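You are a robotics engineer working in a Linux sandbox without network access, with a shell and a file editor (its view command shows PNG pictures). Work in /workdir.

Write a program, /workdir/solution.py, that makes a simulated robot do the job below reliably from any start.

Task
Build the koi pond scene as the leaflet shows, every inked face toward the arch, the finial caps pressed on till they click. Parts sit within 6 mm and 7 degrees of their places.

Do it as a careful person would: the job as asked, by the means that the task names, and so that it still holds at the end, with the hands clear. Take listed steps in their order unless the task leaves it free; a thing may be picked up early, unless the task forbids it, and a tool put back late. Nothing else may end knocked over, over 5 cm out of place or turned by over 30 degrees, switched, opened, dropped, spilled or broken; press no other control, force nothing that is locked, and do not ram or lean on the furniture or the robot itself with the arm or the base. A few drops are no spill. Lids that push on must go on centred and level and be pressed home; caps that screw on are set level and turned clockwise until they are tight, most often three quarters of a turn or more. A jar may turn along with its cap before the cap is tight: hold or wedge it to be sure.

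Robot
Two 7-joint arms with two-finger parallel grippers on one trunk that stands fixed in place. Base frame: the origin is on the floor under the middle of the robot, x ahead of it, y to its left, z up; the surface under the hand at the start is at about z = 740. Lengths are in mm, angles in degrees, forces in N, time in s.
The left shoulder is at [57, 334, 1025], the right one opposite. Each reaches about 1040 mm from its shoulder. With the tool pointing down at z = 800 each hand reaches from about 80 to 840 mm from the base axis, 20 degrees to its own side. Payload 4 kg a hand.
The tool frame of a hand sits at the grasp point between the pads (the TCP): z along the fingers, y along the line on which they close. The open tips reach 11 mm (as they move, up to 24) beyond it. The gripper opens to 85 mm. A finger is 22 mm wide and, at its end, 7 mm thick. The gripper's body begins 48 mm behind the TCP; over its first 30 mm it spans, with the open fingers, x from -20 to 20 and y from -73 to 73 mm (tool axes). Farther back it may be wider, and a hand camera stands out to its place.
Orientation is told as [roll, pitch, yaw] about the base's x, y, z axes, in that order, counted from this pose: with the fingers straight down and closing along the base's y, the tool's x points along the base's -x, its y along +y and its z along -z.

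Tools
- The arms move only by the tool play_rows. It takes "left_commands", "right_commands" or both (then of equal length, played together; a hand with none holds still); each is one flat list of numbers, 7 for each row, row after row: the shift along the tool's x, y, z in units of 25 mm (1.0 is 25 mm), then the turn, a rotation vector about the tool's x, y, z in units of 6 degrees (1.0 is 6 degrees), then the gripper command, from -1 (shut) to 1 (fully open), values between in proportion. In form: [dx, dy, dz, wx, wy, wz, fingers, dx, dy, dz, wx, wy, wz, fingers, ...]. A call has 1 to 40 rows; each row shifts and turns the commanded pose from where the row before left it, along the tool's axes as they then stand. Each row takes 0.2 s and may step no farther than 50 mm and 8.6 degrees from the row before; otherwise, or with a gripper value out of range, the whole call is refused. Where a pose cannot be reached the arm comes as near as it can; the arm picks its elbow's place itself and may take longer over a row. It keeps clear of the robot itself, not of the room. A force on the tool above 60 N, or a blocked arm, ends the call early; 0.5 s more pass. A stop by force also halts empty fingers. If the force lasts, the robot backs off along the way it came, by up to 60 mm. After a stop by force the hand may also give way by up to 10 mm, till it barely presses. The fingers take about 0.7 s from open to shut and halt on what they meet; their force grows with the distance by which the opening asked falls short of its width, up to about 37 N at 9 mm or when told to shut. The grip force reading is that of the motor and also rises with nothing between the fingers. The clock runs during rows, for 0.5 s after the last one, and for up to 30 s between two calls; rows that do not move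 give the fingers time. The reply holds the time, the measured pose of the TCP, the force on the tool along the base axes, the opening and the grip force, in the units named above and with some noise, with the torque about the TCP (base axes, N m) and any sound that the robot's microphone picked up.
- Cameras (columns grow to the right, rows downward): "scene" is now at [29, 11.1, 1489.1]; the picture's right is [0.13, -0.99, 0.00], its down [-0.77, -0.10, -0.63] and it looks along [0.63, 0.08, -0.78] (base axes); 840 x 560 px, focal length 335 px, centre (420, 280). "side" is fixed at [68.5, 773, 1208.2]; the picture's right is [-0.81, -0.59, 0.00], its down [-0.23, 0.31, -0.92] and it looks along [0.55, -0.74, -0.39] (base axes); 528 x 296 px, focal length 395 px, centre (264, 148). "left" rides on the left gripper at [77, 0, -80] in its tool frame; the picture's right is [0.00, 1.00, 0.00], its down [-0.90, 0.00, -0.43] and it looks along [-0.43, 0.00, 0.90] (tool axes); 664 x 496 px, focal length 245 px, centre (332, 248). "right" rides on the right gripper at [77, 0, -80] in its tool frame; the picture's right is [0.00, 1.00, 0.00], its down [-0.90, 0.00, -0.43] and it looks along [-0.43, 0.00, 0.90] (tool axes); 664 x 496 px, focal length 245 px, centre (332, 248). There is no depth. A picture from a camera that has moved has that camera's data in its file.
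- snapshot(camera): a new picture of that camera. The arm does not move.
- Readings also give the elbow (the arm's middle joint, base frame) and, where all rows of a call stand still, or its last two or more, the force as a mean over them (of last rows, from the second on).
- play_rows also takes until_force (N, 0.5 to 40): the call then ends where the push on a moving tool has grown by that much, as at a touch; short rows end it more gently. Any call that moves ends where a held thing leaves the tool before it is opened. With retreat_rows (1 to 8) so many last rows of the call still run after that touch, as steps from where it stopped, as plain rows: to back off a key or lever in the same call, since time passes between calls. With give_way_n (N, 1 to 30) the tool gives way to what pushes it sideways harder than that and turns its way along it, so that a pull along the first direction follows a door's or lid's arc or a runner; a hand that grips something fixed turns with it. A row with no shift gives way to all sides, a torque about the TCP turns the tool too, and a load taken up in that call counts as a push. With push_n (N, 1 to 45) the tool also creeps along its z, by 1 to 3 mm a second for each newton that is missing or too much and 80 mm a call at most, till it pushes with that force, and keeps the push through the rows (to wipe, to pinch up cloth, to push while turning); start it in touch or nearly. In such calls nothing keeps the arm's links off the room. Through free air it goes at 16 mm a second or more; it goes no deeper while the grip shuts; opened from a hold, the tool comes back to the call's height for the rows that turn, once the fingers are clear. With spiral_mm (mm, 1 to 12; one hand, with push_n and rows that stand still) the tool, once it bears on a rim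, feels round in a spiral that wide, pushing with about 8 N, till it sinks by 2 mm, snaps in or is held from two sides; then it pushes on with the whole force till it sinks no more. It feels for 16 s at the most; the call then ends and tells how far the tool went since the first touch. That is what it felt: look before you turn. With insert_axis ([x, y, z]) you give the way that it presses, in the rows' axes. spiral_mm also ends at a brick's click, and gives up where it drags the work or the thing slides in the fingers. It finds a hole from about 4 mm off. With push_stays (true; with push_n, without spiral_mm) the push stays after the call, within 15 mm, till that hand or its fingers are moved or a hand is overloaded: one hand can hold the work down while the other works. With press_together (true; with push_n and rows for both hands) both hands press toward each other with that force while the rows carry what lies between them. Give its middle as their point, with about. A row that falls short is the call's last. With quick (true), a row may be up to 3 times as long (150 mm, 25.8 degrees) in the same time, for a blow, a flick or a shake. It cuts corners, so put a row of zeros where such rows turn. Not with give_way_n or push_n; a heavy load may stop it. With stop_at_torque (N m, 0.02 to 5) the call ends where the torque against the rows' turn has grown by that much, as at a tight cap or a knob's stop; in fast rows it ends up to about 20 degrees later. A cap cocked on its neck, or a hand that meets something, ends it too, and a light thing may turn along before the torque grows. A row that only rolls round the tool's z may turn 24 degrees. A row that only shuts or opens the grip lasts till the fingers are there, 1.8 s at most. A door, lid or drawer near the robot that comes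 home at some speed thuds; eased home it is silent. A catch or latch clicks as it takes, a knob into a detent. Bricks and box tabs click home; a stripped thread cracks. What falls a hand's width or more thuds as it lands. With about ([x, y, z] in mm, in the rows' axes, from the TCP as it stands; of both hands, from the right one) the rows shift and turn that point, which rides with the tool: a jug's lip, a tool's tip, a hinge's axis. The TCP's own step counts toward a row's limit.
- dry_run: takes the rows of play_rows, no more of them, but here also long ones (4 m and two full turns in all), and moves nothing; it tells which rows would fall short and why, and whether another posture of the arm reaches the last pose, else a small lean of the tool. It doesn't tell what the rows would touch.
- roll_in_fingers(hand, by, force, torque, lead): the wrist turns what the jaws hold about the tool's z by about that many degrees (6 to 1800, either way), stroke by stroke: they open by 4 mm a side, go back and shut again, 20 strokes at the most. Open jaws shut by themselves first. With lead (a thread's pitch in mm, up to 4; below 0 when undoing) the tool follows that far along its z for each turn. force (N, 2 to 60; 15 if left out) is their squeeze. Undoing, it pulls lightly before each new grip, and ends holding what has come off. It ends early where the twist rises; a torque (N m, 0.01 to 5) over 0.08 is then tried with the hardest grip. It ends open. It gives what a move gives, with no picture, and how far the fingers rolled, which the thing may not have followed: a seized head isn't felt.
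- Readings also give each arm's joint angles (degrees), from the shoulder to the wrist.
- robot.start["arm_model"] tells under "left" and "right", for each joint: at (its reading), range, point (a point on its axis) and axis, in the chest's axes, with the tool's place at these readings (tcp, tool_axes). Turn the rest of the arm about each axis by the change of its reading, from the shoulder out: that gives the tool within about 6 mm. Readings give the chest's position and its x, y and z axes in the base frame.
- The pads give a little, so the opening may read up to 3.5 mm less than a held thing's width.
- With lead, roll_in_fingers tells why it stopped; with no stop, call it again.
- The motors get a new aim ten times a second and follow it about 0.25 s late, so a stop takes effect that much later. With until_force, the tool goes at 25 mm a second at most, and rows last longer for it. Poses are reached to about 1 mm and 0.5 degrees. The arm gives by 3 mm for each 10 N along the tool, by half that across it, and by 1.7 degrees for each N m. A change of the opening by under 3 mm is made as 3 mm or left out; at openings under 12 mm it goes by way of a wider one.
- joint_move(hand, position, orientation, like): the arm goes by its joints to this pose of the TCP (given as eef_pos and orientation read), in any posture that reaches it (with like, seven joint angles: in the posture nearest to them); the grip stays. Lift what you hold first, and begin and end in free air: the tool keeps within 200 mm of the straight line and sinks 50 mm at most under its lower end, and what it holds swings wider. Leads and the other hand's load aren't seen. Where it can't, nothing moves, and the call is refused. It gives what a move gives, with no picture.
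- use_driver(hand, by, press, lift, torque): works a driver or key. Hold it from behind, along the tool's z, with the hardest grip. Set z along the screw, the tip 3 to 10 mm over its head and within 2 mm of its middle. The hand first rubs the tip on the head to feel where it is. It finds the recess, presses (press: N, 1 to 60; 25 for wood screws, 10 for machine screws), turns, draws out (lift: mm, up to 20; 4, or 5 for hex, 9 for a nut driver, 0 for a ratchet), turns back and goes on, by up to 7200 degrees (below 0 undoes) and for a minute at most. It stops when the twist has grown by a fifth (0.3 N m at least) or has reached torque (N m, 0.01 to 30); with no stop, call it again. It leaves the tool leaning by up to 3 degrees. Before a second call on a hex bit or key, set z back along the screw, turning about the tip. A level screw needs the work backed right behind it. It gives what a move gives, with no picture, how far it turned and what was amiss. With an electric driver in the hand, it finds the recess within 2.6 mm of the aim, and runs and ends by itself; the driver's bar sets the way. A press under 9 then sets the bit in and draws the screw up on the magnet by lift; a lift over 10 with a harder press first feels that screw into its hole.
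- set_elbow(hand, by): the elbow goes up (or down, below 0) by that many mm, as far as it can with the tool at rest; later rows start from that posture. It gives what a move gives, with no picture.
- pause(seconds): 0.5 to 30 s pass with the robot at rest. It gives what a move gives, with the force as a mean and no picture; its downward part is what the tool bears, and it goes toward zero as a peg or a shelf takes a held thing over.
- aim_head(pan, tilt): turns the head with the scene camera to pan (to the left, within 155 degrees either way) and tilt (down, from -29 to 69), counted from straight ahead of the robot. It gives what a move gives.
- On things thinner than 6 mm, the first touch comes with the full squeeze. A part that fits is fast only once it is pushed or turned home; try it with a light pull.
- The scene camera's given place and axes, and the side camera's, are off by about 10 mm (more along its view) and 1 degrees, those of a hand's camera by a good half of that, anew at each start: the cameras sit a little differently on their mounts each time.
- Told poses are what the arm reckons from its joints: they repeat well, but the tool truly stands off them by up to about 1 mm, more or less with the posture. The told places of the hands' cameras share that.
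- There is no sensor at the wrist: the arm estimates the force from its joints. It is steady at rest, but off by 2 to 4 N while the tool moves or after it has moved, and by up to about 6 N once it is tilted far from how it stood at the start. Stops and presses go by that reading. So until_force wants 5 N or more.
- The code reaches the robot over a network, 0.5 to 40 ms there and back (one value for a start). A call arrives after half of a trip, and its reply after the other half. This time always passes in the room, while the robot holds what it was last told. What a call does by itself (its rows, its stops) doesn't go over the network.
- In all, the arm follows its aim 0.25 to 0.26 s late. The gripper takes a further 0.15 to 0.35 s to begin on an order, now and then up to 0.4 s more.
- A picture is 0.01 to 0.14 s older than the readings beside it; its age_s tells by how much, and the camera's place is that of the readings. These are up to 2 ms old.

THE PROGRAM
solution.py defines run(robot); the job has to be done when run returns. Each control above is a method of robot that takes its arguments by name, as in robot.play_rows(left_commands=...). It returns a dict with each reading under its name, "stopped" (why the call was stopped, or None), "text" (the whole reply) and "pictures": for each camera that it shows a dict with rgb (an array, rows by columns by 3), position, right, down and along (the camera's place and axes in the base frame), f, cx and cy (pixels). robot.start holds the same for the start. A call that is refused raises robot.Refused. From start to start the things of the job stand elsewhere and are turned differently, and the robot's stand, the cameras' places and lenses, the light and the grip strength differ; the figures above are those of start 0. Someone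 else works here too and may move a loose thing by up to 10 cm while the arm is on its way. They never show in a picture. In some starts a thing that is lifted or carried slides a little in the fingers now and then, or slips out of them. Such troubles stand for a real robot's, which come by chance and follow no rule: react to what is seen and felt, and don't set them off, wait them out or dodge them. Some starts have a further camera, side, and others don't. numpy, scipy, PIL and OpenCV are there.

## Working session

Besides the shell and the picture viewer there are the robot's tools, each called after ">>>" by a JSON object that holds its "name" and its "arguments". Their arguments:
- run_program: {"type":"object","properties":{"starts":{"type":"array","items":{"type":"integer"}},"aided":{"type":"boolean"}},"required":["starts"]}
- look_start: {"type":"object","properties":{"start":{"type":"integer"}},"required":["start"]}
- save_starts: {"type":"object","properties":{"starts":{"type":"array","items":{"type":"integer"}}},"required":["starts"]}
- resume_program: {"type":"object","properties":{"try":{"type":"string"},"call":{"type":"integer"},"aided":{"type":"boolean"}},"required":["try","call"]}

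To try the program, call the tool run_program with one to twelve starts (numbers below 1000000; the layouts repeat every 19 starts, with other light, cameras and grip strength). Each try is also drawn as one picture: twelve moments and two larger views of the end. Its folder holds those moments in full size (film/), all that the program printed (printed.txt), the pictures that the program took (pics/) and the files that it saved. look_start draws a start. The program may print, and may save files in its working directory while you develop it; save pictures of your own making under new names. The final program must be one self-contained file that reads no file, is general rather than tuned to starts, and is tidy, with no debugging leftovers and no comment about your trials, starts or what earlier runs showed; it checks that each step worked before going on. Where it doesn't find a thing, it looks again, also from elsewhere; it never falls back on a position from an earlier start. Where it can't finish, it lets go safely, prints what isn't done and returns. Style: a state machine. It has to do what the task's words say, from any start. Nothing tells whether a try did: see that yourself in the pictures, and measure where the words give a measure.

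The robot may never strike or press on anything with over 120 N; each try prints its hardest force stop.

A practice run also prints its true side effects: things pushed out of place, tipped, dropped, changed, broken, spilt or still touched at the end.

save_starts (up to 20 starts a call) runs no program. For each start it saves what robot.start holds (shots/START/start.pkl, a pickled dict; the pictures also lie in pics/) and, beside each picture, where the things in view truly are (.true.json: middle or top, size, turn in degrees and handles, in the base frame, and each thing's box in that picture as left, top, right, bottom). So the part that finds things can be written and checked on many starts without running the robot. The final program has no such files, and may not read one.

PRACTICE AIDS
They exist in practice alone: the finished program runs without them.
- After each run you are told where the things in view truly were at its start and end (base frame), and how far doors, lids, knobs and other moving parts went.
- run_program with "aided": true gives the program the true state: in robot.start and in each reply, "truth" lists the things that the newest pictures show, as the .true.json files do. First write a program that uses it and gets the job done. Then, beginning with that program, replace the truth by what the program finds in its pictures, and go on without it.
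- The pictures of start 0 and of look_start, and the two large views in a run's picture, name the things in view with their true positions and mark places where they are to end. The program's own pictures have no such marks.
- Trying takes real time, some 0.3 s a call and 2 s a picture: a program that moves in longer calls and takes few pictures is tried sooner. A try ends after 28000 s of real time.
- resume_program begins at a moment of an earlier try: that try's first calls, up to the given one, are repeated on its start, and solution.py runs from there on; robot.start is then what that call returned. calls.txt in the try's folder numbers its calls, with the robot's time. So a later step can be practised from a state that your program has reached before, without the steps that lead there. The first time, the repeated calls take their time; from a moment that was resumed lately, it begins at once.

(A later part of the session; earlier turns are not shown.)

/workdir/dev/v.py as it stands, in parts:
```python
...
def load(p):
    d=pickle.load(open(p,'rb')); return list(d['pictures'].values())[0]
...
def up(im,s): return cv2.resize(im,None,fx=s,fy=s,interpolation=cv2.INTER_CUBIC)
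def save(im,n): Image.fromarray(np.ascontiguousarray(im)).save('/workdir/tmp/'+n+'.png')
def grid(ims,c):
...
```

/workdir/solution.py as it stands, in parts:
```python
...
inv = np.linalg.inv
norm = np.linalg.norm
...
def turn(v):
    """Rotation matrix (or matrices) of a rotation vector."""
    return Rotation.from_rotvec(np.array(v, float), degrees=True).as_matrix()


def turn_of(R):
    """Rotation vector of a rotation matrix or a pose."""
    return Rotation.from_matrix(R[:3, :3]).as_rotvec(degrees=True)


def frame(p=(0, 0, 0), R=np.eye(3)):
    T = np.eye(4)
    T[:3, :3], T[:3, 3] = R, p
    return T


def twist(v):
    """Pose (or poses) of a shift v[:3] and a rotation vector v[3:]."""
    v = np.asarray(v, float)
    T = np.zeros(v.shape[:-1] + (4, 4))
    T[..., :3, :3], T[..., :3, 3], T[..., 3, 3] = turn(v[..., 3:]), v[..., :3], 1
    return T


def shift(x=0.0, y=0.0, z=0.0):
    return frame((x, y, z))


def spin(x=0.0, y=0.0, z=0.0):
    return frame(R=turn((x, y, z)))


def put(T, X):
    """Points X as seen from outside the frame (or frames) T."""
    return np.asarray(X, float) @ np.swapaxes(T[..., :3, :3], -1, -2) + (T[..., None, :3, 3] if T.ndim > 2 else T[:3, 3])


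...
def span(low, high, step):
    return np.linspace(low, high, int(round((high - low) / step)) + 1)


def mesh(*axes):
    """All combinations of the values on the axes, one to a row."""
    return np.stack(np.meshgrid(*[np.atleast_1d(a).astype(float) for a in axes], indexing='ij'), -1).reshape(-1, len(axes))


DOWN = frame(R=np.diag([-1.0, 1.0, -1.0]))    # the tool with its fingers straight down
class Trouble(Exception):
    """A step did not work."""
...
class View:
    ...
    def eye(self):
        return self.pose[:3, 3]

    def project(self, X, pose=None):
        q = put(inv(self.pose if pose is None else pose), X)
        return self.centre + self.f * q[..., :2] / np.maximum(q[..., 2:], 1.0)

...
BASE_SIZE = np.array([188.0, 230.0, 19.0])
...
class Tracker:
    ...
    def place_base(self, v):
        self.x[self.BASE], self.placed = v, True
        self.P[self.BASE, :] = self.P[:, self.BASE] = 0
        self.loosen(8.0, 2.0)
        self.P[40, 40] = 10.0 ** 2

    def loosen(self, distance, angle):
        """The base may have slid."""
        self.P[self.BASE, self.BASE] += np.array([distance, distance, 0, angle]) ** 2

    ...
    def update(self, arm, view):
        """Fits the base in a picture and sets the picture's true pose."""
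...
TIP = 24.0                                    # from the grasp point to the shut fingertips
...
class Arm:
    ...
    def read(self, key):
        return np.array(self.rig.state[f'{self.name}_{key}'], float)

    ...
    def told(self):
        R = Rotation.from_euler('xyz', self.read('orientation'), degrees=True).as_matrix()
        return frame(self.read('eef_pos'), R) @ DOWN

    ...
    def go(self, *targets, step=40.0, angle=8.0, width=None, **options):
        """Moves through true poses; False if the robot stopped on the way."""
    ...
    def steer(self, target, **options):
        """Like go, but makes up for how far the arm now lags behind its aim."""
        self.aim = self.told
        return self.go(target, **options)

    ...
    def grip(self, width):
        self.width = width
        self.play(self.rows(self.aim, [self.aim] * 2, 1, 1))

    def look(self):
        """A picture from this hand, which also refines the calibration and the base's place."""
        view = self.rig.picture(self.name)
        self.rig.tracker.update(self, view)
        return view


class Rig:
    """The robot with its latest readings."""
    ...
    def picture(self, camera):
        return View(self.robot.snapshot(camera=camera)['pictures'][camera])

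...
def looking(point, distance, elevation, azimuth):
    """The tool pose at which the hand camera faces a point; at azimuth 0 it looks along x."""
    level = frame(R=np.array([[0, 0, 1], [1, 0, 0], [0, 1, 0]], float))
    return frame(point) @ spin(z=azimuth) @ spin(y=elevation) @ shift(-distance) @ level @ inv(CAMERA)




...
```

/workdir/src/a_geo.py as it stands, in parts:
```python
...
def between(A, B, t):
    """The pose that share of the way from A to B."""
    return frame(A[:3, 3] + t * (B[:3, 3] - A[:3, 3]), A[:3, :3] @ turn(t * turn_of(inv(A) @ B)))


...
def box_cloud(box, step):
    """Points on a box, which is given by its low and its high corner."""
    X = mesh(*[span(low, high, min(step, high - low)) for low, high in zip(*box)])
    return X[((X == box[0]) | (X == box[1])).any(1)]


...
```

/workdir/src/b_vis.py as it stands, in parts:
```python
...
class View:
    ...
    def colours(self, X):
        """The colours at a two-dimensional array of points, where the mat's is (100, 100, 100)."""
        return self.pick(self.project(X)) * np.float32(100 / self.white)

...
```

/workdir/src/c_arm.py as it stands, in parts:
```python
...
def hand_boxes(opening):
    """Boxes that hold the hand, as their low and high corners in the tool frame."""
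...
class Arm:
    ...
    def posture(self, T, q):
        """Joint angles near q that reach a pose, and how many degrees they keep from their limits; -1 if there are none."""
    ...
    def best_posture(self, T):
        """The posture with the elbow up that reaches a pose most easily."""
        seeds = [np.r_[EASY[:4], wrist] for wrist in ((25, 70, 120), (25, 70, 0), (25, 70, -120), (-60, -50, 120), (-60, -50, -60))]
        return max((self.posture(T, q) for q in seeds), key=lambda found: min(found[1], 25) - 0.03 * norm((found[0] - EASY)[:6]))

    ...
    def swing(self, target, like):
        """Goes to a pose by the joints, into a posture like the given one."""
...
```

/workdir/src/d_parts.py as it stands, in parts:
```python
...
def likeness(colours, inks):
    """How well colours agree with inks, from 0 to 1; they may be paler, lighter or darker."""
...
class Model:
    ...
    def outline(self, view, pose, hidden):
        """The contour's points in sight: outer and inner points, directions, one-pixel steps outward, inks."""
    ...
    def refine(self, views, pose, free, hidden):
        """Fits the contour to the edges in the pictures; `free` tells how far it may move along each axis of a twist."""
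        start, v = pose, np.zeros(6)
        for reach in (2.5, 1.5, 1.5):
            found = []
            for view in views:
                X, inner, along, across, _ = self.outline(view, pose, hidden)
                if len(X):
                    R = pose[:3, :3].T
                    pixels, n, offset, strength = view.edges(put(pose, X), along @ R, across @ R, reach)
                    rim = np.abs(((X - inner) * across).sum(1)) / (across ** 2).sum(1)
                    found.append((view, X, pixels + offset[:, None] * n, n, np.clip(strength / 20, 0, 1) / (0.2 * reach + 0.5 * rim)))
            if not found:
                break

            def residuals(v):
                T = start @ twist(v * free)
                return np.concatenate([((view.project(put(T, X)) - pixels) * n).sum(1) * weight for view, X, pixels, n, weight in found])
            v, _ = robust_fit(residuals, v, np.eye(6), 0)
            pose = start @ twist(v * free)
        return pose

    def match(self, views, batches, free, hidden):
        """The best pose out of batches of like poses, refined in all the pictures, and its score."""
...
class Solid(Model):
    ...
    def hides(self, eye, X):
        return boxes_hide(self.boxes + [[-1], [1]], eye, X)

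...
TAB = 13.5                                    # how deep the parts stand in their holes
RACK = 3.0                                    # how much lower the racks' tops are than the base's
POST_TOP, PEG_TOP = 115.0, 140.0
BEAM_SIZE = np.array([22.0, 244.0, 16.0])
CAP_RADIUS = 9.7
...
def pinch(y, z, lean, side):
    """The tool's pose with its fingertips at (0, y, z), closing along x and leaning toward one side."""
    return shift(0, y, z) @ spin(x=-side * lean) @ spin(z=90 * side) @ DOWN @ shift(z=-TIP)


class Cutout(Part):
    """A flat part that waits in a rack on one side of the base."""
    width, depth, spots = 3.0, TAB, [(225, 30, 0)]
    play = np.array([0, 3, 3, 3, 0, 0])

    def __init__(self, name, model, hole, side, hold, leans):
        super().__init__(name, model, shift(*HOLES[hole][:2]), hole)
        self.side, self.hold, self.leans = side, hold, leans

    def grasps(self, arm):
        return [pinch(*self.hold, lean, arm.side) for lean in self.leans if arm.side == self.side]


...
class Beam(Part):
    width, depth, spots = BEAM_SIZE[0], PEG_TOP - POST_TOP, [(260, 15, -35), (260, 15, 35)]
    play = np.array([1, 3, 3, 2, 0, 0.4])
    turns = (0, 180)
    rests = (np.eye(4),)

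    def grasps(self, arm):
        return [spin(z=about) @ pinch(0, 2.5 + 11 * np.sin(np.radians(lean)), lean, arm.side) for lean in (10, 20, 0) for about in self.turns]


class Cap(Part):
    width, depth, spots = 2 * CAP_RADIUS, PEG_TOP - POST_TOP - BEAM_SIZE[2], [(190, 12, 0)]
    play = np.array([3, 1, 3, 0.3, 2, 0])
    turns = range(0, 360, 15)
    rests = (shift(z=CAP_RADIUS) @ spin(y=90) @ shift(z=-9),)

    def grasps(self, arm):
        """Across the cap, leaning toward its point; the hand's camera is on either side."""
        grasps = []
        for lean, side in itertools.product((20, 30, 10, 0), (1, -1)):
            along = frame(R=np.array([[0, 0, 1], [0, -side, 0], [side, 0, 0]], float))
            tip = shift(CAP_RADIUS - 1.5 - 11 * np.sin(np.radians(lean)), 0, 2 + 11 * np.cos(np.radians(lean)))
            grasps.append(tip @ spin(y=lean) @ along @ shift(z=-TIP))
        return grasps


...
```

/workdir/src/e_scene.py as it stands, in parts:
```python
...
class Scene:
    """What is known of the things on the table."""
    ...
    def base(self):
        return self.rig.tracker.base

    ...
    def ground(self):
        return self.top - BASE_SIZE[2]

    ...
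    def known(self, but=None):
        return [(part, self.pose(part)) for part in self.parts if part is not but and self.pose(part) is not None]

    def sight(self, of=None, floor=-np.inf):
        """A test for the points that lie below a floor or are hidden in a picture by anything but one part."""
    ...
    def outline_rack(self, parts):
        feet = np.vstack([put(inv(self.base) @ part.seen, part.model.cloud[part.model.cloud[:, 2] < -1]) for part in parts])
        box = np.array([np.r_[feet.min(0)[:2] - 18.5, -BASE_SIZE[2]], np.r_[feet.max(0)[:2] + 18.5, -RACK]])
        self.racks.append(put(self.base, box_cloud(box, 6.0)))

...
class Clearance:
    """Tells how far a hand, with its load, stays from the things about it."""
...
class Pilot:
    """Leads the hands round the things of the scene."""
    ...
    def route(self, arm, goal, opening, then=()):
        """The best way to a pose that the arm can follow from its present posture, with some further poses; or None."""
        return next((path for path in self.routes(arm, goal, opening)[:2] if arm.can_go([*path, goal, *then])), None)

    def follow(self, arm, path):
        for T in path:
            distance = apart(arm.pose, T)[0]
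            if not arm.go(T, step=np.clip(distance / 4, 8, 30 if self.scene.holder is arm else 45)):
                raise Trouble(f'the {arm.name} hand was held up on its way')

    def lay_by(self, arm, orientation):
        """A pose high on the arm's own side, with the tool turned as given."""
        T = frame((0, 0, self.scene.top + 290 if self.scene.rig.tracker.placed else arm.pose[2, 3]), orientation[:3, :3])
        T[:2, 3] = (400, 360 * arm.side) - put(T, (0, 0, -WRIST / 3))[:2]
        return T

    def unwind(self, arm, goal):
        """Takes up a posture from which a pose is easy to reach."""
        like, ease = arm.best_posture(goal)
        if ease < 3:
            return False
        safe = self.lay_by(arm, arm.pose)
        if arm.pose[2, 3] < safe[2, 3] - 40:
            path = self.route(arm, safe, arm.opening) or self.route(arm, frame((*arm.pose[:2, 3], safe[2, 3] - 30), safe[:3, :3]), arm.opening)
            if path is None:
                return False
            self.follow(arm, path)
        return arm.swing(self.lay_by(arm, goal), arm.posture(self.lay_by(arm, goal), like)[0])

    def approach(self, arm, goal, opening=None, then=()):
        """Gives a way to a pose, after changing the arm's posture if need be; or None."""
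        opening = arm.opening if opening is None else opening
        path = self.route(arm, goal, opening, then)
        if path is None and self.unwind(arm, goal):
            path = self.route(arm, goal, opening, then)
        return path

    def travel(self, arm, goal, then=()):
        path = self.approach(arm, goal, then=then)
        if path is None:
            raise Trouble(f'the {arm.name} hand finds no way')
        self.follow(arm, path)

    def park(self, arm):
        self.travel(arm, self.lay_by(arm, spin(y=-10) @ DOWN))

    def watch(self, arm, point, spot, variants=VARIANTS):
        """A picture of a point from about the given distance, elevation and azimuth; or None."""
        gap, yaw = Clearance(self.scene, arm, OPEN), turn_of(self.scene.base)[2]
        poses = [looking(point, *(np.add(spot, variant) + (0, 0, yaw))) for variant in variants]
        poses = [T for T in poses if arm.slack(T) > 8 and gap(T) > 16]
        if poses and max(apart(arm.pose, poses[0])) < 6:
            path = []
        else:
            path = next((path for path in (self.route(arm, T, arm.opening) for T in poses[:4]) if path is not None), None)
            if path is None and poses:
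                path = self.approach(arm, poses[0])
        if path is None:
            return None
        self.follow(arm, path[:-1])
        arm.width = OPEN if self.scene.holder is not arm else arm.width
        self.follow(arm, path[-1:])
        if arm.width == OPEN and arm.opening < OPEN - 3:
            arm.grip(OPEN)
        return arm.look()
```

```bash
cd /workdir; python - <<'E'
p='/workdir/src/e_scene.py'; s=open(p).read()
s=s.replace("""        self.follow(arm, path[:-1])
        arm.width = OPEN if self.scene.holder is not arm else arm.width
        self.follow(arm, path[-1:])
        if arm.width == OPEN and arm.opening < OPEN - 3:
            arm.grip(OPEN)
""","""        self.follow(arm, path)
        if arm.width < OPEN - 3:
            arm.grip(OPEN)
""")
open(p,'w').write(s)
p='/workdir/src/d_parts.py'; s=open(p).read()
s=s.replace("""    turns = (0, 180)
    rests = (np.eye(4),)
""","""    rests = (np.eye(4),)
""")
s=s.replace("return [spin(z=about) @ pinch(0, 2.5 + 11 * np.sin(np.radians(lean)), lean, arm.side) for lean in (10, 20, 0) for about in self.turns]",
"return [pinch(0, 2.5 + 11 * np.sin(np.radians(lean)), lean, arm.side) for lean in (10, 20, 0)]")
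open(p,'w').write(s)
E
cat > src/f_job.py <<'E'
# ---------------------------------------------------------------- the job

FOUND = 0.42                                  # the score from which a match counts
ON_GROUND = np.array([3, 3, 0, 0, 0, 3])      # how a lying thing may move


def middle(part, pose):
    return put(pose, (part.model.low + part.model.high) / 2)


class Job:
    """The state machine: each state is a method that returns the next state."""

    def __init__(self, robot):
        self.rig = Rig(robot)
        self.scene = Scene(self.rig)
        self.pilot = Pilot(self.scene)
        self.tracker = self.rig.tracker
        self.part = self.arm = self.grasp = self.about = self.view = None
        self.failures = dict.fromkeys(self.scene.parts, 0)
        self.misses = 0

    def run(self):
        state = self.find_base
        while state:
            try:
                state = state()
            except (Trouble, self.rig.robot.Refused) as trouble:
                state = self.recover(trouble)

    # ---- getting to know the table

    def find_base(self):
        for arm in self.rig.arms:
            arm.grip(OPEN)
            home = self.pilot.lay_by(arm, spin(y=-10) @ DOWN)
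            arm.swing(home, arm.posture(home, EASY)[0])
        for arm, x, y in [(self.rig.right, 560, 0), (self.rig.left, 520, 150), (self.rig.right, 450, -200), (self.rig.left, 650, 250)]:
            view = self.pilot.watch(arm, (x, y, 760), (430, 65, 0))
            rough = view and find_base(view, 765)
            if rough is not None:
                self.tracker.place_base(rough)
                self.tracker.update(arm, view)
                if self.tracker.agrees:
                    return self.survey
            self.tracker.placed = False
            self.pilot.park(arm)
        raise Trouble('the base is not to be seen')

    def survey(self):
        """Each hand calibrates itself on the base and finds the parts in the rack on its side."""
        for arm in self.rig.right, self.rig.left:
            for spot in (280, 62, 0), (290, 45, -50 * arm.side):
                self.pilot.watch(arm, self.scene.base[:3, 3], spot)
            self.scan_rack(arm)
            for spot in (230, 30, -15 * arm.side), (250, 35, 20 * arm.side):
                self.pilot.watch(arm, self.scene.base[:3, 3], spot)
            for y, lean in (40, 50), (0, 15):
                T = self.scene.base @ pinch(y * arm.side, 110, lean, arm.side)
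                path = self.pilot.route(arm, T, OPEN)
                if path:
                    self.pilot.follow(arm, path)
                    arm.look()
            self.pilot.park(arm)
        return self.choose

    def scan_rack(self, arm):
        parts = [part for part in self.scene.parts if isinstance(part, Cutout) and part.side == arm.side and not part.seated]
        for x, y, spot in (-10, 250, (330, 45, 0)), (20, 250, (300, 35, 20)), (-50, 250, (300, 55, -20)), (0, 300, (420, 50, 0)):
            view = self.pilot.watch(arm, put(self.scene.base, (x, y * arm.side, 35)), spot)
            for part in parts[::-1] if view else ():
                if part.seen is None:
                    part.seen = self.find_standing(view, part, arm.side)
            if all(part.seen is not None for part in parts):
                break
        found = [part for part in parts if part.seen is not None]
        for first, second in itertools.combinations(found, 2):
            if first.model is second.model and first.seen[1, 3] > second.seen[1, 3]:
                first.seen, second.seen = second.seen, first.seen     # the outer twin goes to the far seat
        if found:
            self.scene.outline_rack(found)

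    def find_standing(self, view, part, side):
        """Where a part stands in the rack on one side of the base, or None."""
        taken = cKDTree([pose[:3, 3] for _, pose in self.scene.known()] or [(0, 0, 0)])
        batches = [self.scene.base @ twist(mesh(x + span(-45, 45, 2.5), side * (y + span(-45, 45, 2.5)), -RACK, 0, 0, 0))
                   for x in (-160, -70, 20, 110) for y in (175, 265, 355)]
        batches = [poses[taken.query(poses[:, :3, 3])[0] > 25] for poses in batches]
        pose, score = part.model.match([view], batches, np.array([3, 3, 0, 0, 0, 0]), self.scene.sight(part, self.scene.top - RACK))
        return pose if score > FOUND else None

    def find_again(self, views, part, reach):
        """Looks for a part within some mm of where it was last seen; True if it is there."""
        steps = span(-reach, reach, 1.5)
        if part.rests:
            free = np.abs(np.r_[(3, 3, 2 * (len(views) > 1)) @ part.seen[:3, :3], 3 * part.seen[2, :3]])
            wide = 500 / norm(part.model.high - part.model.low)
            batches = [twist(mesh(steps, steps, 0, 0, 0, 0)) @ frame(part.seen[:3, 3], turn((0, 0, yaw)) @ part.seen[:3, :3]) for yaw in (0, -wide, wide)]
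            floor = -np.inf
        else:
            free, floor = np.array([3, 3, 0, 0, 0, 0.3]), self.scene.top - RACK
            batches = [part.seen @ twist(mesh(steps, steps, 0, 0, 0, 0))]
        pose, score = part.model.match(views, batches, free, self.scene.sight(part, floor))
        if score > FOUND:
            part.seen = pose
        return score > FOUND

    def find_lying(self, view, part):
        """The places where things like the part lie on the ground."""
        xs, ys = span(-330, 300, 2), span(-520, 520, 2)
        hidden, found = self.scene.sight(part), []
        for rest in part.rests:
            size = np.ptp(put(rest, part.model.cloud), axis=0)
            X = put(self.scene.base, mesh(xs, ys, size[2] / 2 - BASE_SIZE[2]))
            mask = likeness(view.colours(X.reshape(len(xs), len(ys), 3)), part.model.ink) > 0.3
            mask[mask] = ~hidden(view, X[mask.ravel()])
            count, labels = cv2.connectedComponents(cv2.morphologyEx(np.uint8(mask), cv2.MORPH_CLOSE, np.ones((3, 3))))
            for k in np.flatnonzero(np.abs(np.log(4 * np.bincount(labels.ravel()) / size[:2].prod())) < 1.2):
                blob = X[labels.ravel() == k]
                axis = np.linalg.svd(blob - blob.mean(0), full_matrices=False)[2][0]
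                long = size[1] > 3 * size[0]
                yaws = np.degrees(np.arctan(-axis[0] / axis[1])) + span(-4, 4, 1) if long else span(0, 345, 15)
                steps = twist(mesh(span(-10, 10, 2), span(-10, 10, 2) * (3 if long else 1), 0, 0, 0, 0))
                batches = [frame((*blob.mean(0)[:2], self.scene.ground), turn((0, 0, yaw))) @ steps @ rest for yaw in yaws]
                found.append(part.model.match([view], batches, np.abs(np.r_[ON_GROUND[:3] @ rest[:3, :3], ON_GROUND[3:] @ rest[:3, :3]]), hidden))
        return [pose for pose, score in sorted(found, key=lambda match: -match[1]) if score > FOUND]

    # ---- one part after the other

    def choose(self):
        self.part = next((part for part in self.scene.parts if not part.seated and self.failures[part] < 4), None)
        if self.part is None:
            return self.finish
        return self.locate if self.part.seen is not None else self.search

    def search(self):
        """Looks for the part from more and more places."""
        part = self.part
        if not part.rests:
            self.scan_rack(self.rig.left if part.side > 0 else self.rig.right)
        for x, y, spot in [(-150, -120, (330, 65, 0)), (130, -250, (300, 70, 0)), (-150, 150, (330, 65, 0)), (-120, -380, (330, 70, 0)),
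                           (0, -130, (260, 80, 0)), (0, 140, (260, 80, 0)), (50, -420, (330, 70, 0)), (0, 400, (330, 70, 0))]:
            if part.seen is not None:
                break
            arm = self.rig.left if y > 0 else self.rig.right
            self.make_room(arm, looking(put(self.scene.base, (x, y, -BASE_SIZE[2])), *spot))
            view = self.pilot.watch(arm, put(self.scene.base, (x, y, -BASE_SIZE[2])), spot)
            for other in self.scene.parts if view else ():
                if other.rests and self.scene.pose(other) is None:
                    other.seen = next(iter(self.find_lying(view, other)), None)
        if part.seen is None:
            self.failures[part] += 1
            raise Trouble(f'the {part.name} is not to be seen')
        return self.locate

    def make_room(self, arm, *poses):
        """Parks the other hand if it is in the way of a hand at these poses."""
        other = self.rig.other(arm)
        theirs = cKDTree(np.vstack([put(other.pose, box_cloud(box, 20.0)) for box in hand_boxes(other.opening)]))
        mine = np.vstack([box_cloud(box, 20.0) for box in hand_boxes(30)])
        if min(theirs.query(put(T, mine))[0].min() for T in poses) < 35:
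            self.pilot.park(other)

    def locate(self):
        """Takes a close look at the part."""
        part = self.part
        point = middle(part, part.seen)
        arm = self.rig.left if put(inv(self.scene.base), point)[1] > 60 else self.rig.right
        spot = (np.clip(norm(part.model.high - part.model.low) + 130, 180, 260), 55, 0) if part.rests else (220, 45, 0)
        for variant in (0, 0, 0), (30, 10, -25 * arm.side):
            self.make_room(arm, looking(point, *spot))
            self.view = self.pilot.watch(arm, point, np.add(spot, variant))
            if self.view and self.find_again([self.view], part, 10):
                return self.plan
        part.seen = None
        return self.search

    def plan(self):
        """Chooses the hand, the grasp and the turn at the seat that leave the most room."""
        part, options = self.part, []
        for arm in self.rig.arms:
            open_gap, shut_gap = (Clearance(self.scene, arm, part.width + extra, part, other_hand=False) for extra in (part.spare, 9))
            for rank, grasp in enumerate(part.grasps(arm)):
                pick = part.seen @ grasp
                slack, room = min(arm.slack(pick), arm.slack(shift(z=35) @ pick)), open_gap(pick)
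                for about in part.turns if slack > 0 and room > 0.5 else ():
                    place = self.scene.base @ part.seat @ spin(z=about) @ shift(z=5) @ grasp
                    least = min(slack, arm.slack(place), arm.slack(shift(z=part.depth + 15) @ place))
                    if least > 0 and shut_gap(place) > 1:
                        options.append((min(room, 6) + min(shut_gap(place), 7) + min(least, 30) / 6 - 0.3 * rank, arm, grasp, about, pick, place))
        ranked = []
        for value, arm, grasp, about, pick, place in sorted(options, key=lambda option: -option[0])[:40]:
            postures = [arm.best_posture(T) for T in (pick, place)]
            if min(ease for _, ease in postures) > 2:
                ranked.append((value + sum(min(ease, 30) / 10 - 0.02 * norm((q - EASY)[4:6]) for q, ease in postures), arm, grasp, about))
        if not ranked:
            raise Trouble(f'there is no way to hold the {part.name}')
        _, self.arm, self.grasp, self.about = max(ranked, key=lambda option: option[0])
        return self.pick

    @property
    def seat(self):
        return self.scene.base @ self.part.seat @ spin(z=self.about)

    def pick(self):
        part, arm = self.part, self.arm
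        self.make_room(arm, part.seen @ self.grasp, shift(z=60) @ part.seen @ self.grasp)
        opening, height = part.width + part.spare, 60 if part.rests else 22
        path = self.pilot.approach(arm, shift(z=height) @ part.seen @ self.grasp, opening, then=[part.seen @ self.grasp])
        if path is None:
            raise Trouble(f'the {part.name} is out of reach')
        arm.width = opening
        self.pilot.follow(arm, path)
        if part.rests:
            view = arm.look()
            if not self.find_again([view], part, 6):
                return self.locate
            self.find_again([view, self.view], part, 1.5)
            arm.go(shift(z=22) @ part.seen @ self.grasp, step=12)
        if not arm.steer(part.seen @ self.grasp, step=5, until_force=12):
            raise Trouble(f'the fingers met something at the {part.name}')
        arm.grip(0)
        if not max(part.width - 4, 1) < arm.opening < part.width + 2.5:
            arm.grip(opening)
            raise Trouble(f'the fingers missed the {part.name}')
        self.scene.held, self.scene.holder, self.scene.grasp, self.misses = part, arm, self.grasp, 0
        if not arm.go(shift(z=TAB + 8) @ arm.pose, step=6):
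            raise Trouble(f'the {part.name} did not come up')
        return self.carry

    def over_seat(self, height, offset=(0, 0)):
        """The tool's pose with the part's lower end that high over its hole."""
        return shift(*offset, self.part.depth + height) @ self.seat @ self.scene.grasp

    def carry(self):
        self.make_room(self.arm, self.over_seat(12), self.over_seat(80), between(self.arm.pose, self.over_seat(80), 0.7))
        self.pilot.travel(self.arm, self.over_seat(12), then=[self.over_seat(-self.part.depth)])
        return self.align

    def observe(self, spots):
        """Pictures of the part and its seat from the free hand."""
        observer = self.rig.other(self.arm)
        point = put(self.seat, (0, 0, np.clip(self.part.model.high[2] / 3, 10, 25)))
        views = [view for view in (self.pilot.watch(observer, point, spot) for spot in spots) if view]
        if not views:
            raise Trouble('the free hand cannot see the seat')
        return views

    def gauge(self, views):
        """Measures how the part sits in the fingers."""
        part, tool = self.part, self.arm.pose
        pad = shift(z=TIP - 8)
        step = np.clip(200 / norm(part.model.high - part.model.low), 1, 5)
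        for far, wide in (4.5, 3 * step), (18, 24):
            slides = span(-far, far, 1.5 if far < 5 else 2)
            batches = [tool @ pad @ twist(mesh(slides, 0, slides, 0, roll, 0)) @ inv(self.scene.grasp @ pad) for roll in span(-wide, wide, step)]
            pose, score = part.model.match(views, batches, part.play, self.scene.sight(part, self.scene.top))
            if score > FOUND + (0.1 if far < 5 else 0):
                self.scene.grasp = inv(pose) @ tool
                return
        raise Trouble(f'the {part.name} is not seen in the fingers')

    def align(self):
        self.tracker.loosen(0.4, 0.15)
        own = self.arm.look()
        views = self.observe(self.part.spots)
        self.gauge(views + [own] * isinstance(self.part.model, Solid))
        return self.insert

    def insert(self):
        part, arm = self.part, self.arm
        offset = put(frame(R=self.scene.base[:3, :3]), [(0, 0, 0), (1.2, 0, 0), (-1.2, 0, 0), (0, 1.2, 0), (0, -1.2, 0), (2.2, 0, 0), (-2.2, 0, 0)][self.misses % 7])[:2]
        arm.steer(self.over_seat(6, offset), step=4, angle=2)
        arm.steer(self.over_seat(2.5, offset), step=2)
        arm.go(self.over_seat(0.8 - part.depth, offset), step=2, until_force=6)
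        if (inv(self.seat) @ self.scene.pose(part))[2, 3] < part.depth - 5:
            self.gauge(self.observe(part.spots[-1:]))
            if np.all(put(inv(self.seat) @ self.scene.pose(part), mesh(0, (part.model.low[1], part.model.high[1]), 0))[:, 2] < part.depth - 5):
                return self.release
        self.misses += 1
        arm.steer(shift(z=12 + part.depth - (inv(self.seat) @ self.scene.pose(part))[2, 3]) @ arm.pose, step=4)
        if self.misses > 12:
            raise Trouble(f'the {part.name} does not go in')
        return self.align

    def release(self):
        part, arm = self.part, self.arm
        arm.grip(max(12, part.width + 9))
        self.scene.held = self.scene.holder = None
        part.seated = True
        self.tracker.filled.add(part.hole)
        arm.go(shift(z=25) @ arm.pose, step=8)
        return self.choose

    # ---- trouble and the end

    def recover(self, trouble):
        print(trouble)
        if self.part is None:
            return None
        self.failures[self.part] += 1
        if self.scene.held is not None:
            if self.arm.opening > max(self.part.width - 4, 1):
                return None
            self.scene.held = self.scene.holder = self.part.seen = None
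            self.failures[self.part] = 9
        return self.choose

    def finish(self):
        self.part = None
        for arm in self.rig.arms:
            self.pilot.park(arm)
        missing = [part.name for part in self.scene.parts if not part.seated]
        print('Not done: ' + ', '.join(missing) if missing else 'The scene is built.')


def run(robot):
    Job(robot).run()
E
python - <<'E'
p='/workdir/src/d_parts.py'; s=open(p).read()
s=s.replace("    width, depth, spots = 3.0, TAB, [(225, 30, 0)]","    width, spare, depth, spots = 3.0, 17, TAB, [(225, 30, 0)]")
s=s.replace("    width, depth, spots = BEAM_SIZE[0], PEG_TOP","    width, spare, depth, spots = BEAM_SIZE[0], 14, PEG_TOP")
s=s.replace("    width, depth, spots = 2 * CAP_RADIUS, PEG_TOP","    width, spare, depth, spots = 2 * CAP_RADIUS, 8, PEG_TOP")
open(p,'w').write(s)
E
cat > dev/rec.py <<'E'


# ---- development recorder
import pickle as _pk, time as _tm, sys as _sys, traceback as _tb
np.set_printoptions(precision=2, suppress=True, linewidth=200)
class Rec:
    def __init__(s, robot):
        s.r = robot; s.start = robot.start; s.Refused = robot.Refused; s.f = open('log.pkl', 'wb'); s.n = 0; s.t = 0; s.c = 0
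        _pk.dump(('start', {}, {k: v for k, v in robot.start.items() if k != 'pictures'}), s.f)
    def __getattr__(s, name):
        def f(**kw):
            s.c += 1
            try: r = getattr(s.r, name)(**kw)
            except s.r.Refused as e:
                _pk.dump((name, kw, str(e)), s.f); raise
            s.t = r.get('time_s', s.t); q = dict(r)
            if name == 'snapshot':
                s.n += 1
                q['pictures'] = {c: {**p, 'rgb': cv2.imencode('.png', np.asarray(p['rgb']))[1]} for c, p in r['pictures'].items()}
            _pk.dump((name, kw, q), s.f); s.f.flush()
            return r
        return f
_LOG = [None]; _J = [None]; _MATCHES = []; _T0 = _tm.time()
def note(*a):
    r = _J[0].rig.robot
    print('%4d %6.1f' % (r.c, r.t), *a, file=_LOG[0]); _LOG[0].flush()
def rel(T):
    D = inv(_J[0].scene.base) @ T; return np.r_[D[:3, 3], turn_of(D)]
def _hook(cls, name, after=None, before=None):
    f = getattr(cls, name)
    def g(self, *a, **k):
        if before: before(self, *a, **k)
        r = f(self, *a, **k)
        if after: after(self, r, *a, **k)
        return r
    g.__name__ = name; setattr(cls, name, g)
def _m(self, r, views, *a, **k):
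    J = _J[0]; n = [p.name for p in J.scene.parts if p.model is self][0].split('left ')[-1]
    _MATCHES.append((J.rig.robot.n, self, views, r[0], r[1], a[-1], n)); note('    match', n, len(views), '%.2f' % r[1], rel(r[0]))
    if len(_MATCHES) > 3 and not _KEEP: del _MATCHES[0]
_KEEP = False
def _look(self, r):
    t = self.rig.tracker; r.n = self.rig.robot.n
    note('  look', self.name, '#%d' % r.n, t.support, t.expected, t.x[38:], 'err', put(self.error, self.told[:3, 3]) - self.told[:3, 3], 'q', self.read('joint angles').round().astype(int))
def _call(self, r, tool, **k):
    t = r['text']; snd = [l for l in t.split('\n') if 'sound' in l.lower() or 'heard' in l.lower() or 'click' in l.lower() or 'thud' in l.lower()]
    h = k.get('hand') or ('left' if 'left_commands' in k else 'right')
    if r['stopped'] or snd or tool == 'joint_move' or 'push_n' in k or 'until_force' in k:
        note('   ', tool, h, {a: b for a, b in k.items() if 'commands' not in a and a not in ('position', 'orientation', 'like', 'hand')}, str(r['stopped'])[:90], snd, 'F', r[h + '_wrist_force'], 'op', r[h + '_opening'], 'q', np.round(r[h + '_joint angles']).astype(int))
def _grip(self, r, w):
    if w < 80: note('    grip', self.name, w, self.opening, self.read('grasp_force'))
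def _state(n):
    def b(self, *a):
        x = ''
        if self.scene.held is not None and self.about is not None:
            D = inv(self.seat) @ self.scene.pose(self.part); x = np.r_[D[:3, 3], turn_of(D)]
        note(n.upper(), self.part.name if self.part else '', *a, x, 'real %d' % (_tm.time() - _T0))
    _hook(Job, n, before=b)
def _plan(self, r):
    if r == self.pick: note('  plan', self.arm.name, 'about', self.about, 'grasp', self.grasp[:3, 3], self.grasp[:3, 2], self.grasp[:3, 0])
def _gauge(self, r, *a, **k):
    D = inv(self.scene.grasp @ inv(self.grasp)); E = inv(self.seat) @ self.scene.pose(self.part)
    note('  gauge slide', np.r_[D[:3, 3], turn_of(D)], 'at', np.r_[E[:3, 3], turn_of(E)])
def _route(self, r, arm, goal, *a, **k):
    if r is None: note('    no route', arm.name, rel(goal)[:3] if arm.rig.tracker.placed else '', 'slack %.0f' % arm.slack(goal))
_hook(Model, 'match', _m); _hook(Arm, 'look', _look); _hook(Rig, 'call', _call); _hook(Arm, 'grip', _grip); _hook(Job, 'plan', _plan); _hook(Job, 'gauge', _gauge); _hook(Pilot, 'route', _route)
for _n in 'find_base survey search locate pick carry align insert release recover finish check inspect press fetch set_down hand_over'.split():
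    if hasattr(Job, _n): _state(_n)
def setup(job): pass
def run(robot):
    _LOG[0] = open('notes.txt', 'w'); job = _J[0] = Job(Rec(robot)); setup(job)
    try: main(job)
    except Exception: _tb.print_exc(file=_LOG[0]); _LOG[0].flush(); print(_tb.format_exc()[-600:])
def main(job): job.run()
E
cat > dev/logv.py <<'E'
import pickle, cv2, numpy as np, glob, io, contextlib, os
def readlog(run):
    out=[]
    with open(glob.glob('/workdir/runs/%s/log.pkl'%run)[0],'rb') as f:
        while True:
            try: out.append(pickle.load(f))
            except Exception: break
    return out
def pic(e):
    p=dict(list(e[2]['pictures'].values())[0]); p['rgb']=cv2.imdecode(p['rgb'],1); return p
class End(BaseException): pass
class Replay:
    """strict: replays calls in order"""
    class Refused(Exception): pass
    def __init__(s,run,upto=None):
        s.log=readlog(run)[:upto]; s.start=s.log[0][2]; s.c=0; s.t=0; s.n=0
    def __getattr__(s,name):
        def f(**kw):
            if s.c+1>=len(s.log): raise End()
            e=s.log[s.c+1]
            if e[0]!=name: print('DIVERGED',s.c+1,e[0],name); raise End()
            s.c+=1
            if isinstance(e[2],str): raise s.Refused(e[2])
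            r=dict(e[2]); s.t=r.get('time_s',s.t)
            if name=='snapshot': r['pictures']={kw['camera']:pic(e)}; s.n+=1
            return r
        return f
def source(job=None):
    return ''.join(open(f).read() for f in sorted(glob.glob('/workdir/src/*.py')))+open('/workdir/dev/rec.py').read()+(open('/workdir/dev/'+job).read() if job else '')
def replay(run,src=None,upto=None):
    """re-runs a program (the run's own if none is given) on the run's log"""
    ns={}; os.chdir('/workdir/tmp'); exec(compile(src or open(glob.glob('/workdir/runs/%s/solution.py'%run)[0]).read(),'sol','exec'),ns)
    views=[]; V=ns['View']; init=V.__init__
    def hook(self,p): init(self,p); views.append(self)
    V.__init__=hook; ns['Rec']=lambda r:r; ns['_KEEP']=True
    try: ns['run'](Replay(run,upto))
    except End: pass
    os.chdir('/workdir/dev')
    return ns,views,ns['_J'][0]
def ortho(v,T,y0,y1,z0,z1,s,grid=10,x=-1.5):
    ys=y1-np.arange(int((y1-y0)*s))/s; zs=z1-np.arange(int((z1-z0)*s))/s
    Y,Z=np.meshgrid(ys,zs); X=np.stack([Y*0+x,Y,Z],-1)@T[:3,:3].T+T[:3,3]
    im=v.pick(v.project(X),method=cv2.INTER_CUBIC)
    im=np.clip(255*(np.clip(im,0,255)/255)**.7,0,255).astype(np.uint8)
    if grid:
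        for y in range(int(np.ceil(y0/grid))*grid,int(y1)+1,grid):
            for z in range(int(np.ceil(z0/grid))*grid,int(z1)+1,grid):
                cv2.circle(im,(int(round((y1-y)*s)),int(round((z1-z)*s))),2,(0,255,255) if y==0 or z==0 else (255,0,255),-1)
    return im
def pics(run):
    return [pic(e)['rgb'] for e in readlog(run) if e[0]=='snapshot']
def overlay(ns,m,size=440):
    """crops of a logged match with its contour"""
    n,model,views,T,sc,hid,name=m; out=[]
    for v in views:
        px=v.project(ns['put'](T,model.cloud)); c=(px.min(0)+px.max(0))/2; r=max(np.ptp(px,axis=0).max()*.62,45); k=size/2/r
        M=np.array([[-k,0,size/2+k*c[0]],[0,-k,size/2+k*c[1]]])
        im=cv2.warpAffine(v.rgb,M,(size,size),flags=cv2.INTER_CUBIC); im=np.clip(255*(np.clip(im,0,255)/255)**.75,0,255).astype(np.uint8)
        for q in v.project(ns['put'](T,model.outline(v,T,lambda v,X:np.any([ns['boxes_hide'](b,ns['put'](u,v.eye),ns['put'](u,X)) for u,b in v.hands],0))[0])): cv2.circle(im,tuple(np.int32((M@np.r_[q,1]).round())),1,(0,255,255),-1)
        cv2.putText(im,'#%d %s %.2f'%(getattr(v,'n',0),name,sc),(4,16),0,.55,(255,0,255),2); out.append(im)
    return out
E
cat > dev/mk.py <<'E'
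import sys; sys.path.insert(0,'/workdir/dev')
from logv import source
s=source(sys.argv[1] if len(sys.argv)>1 else None); compile(s,'s','exec'); open('/workdir/solution.py','w').write(s)
E
cat > dev/j1.py <<'E'
def setup(job):
    for p in job.scene.parts[:13] + job.scene.parts[16:]: job.failures[p] = 9
E
python dev/mk.py j1.py; python -m pyflakes solution.py 2>/dev/null | head
```

```text
(no output)
```

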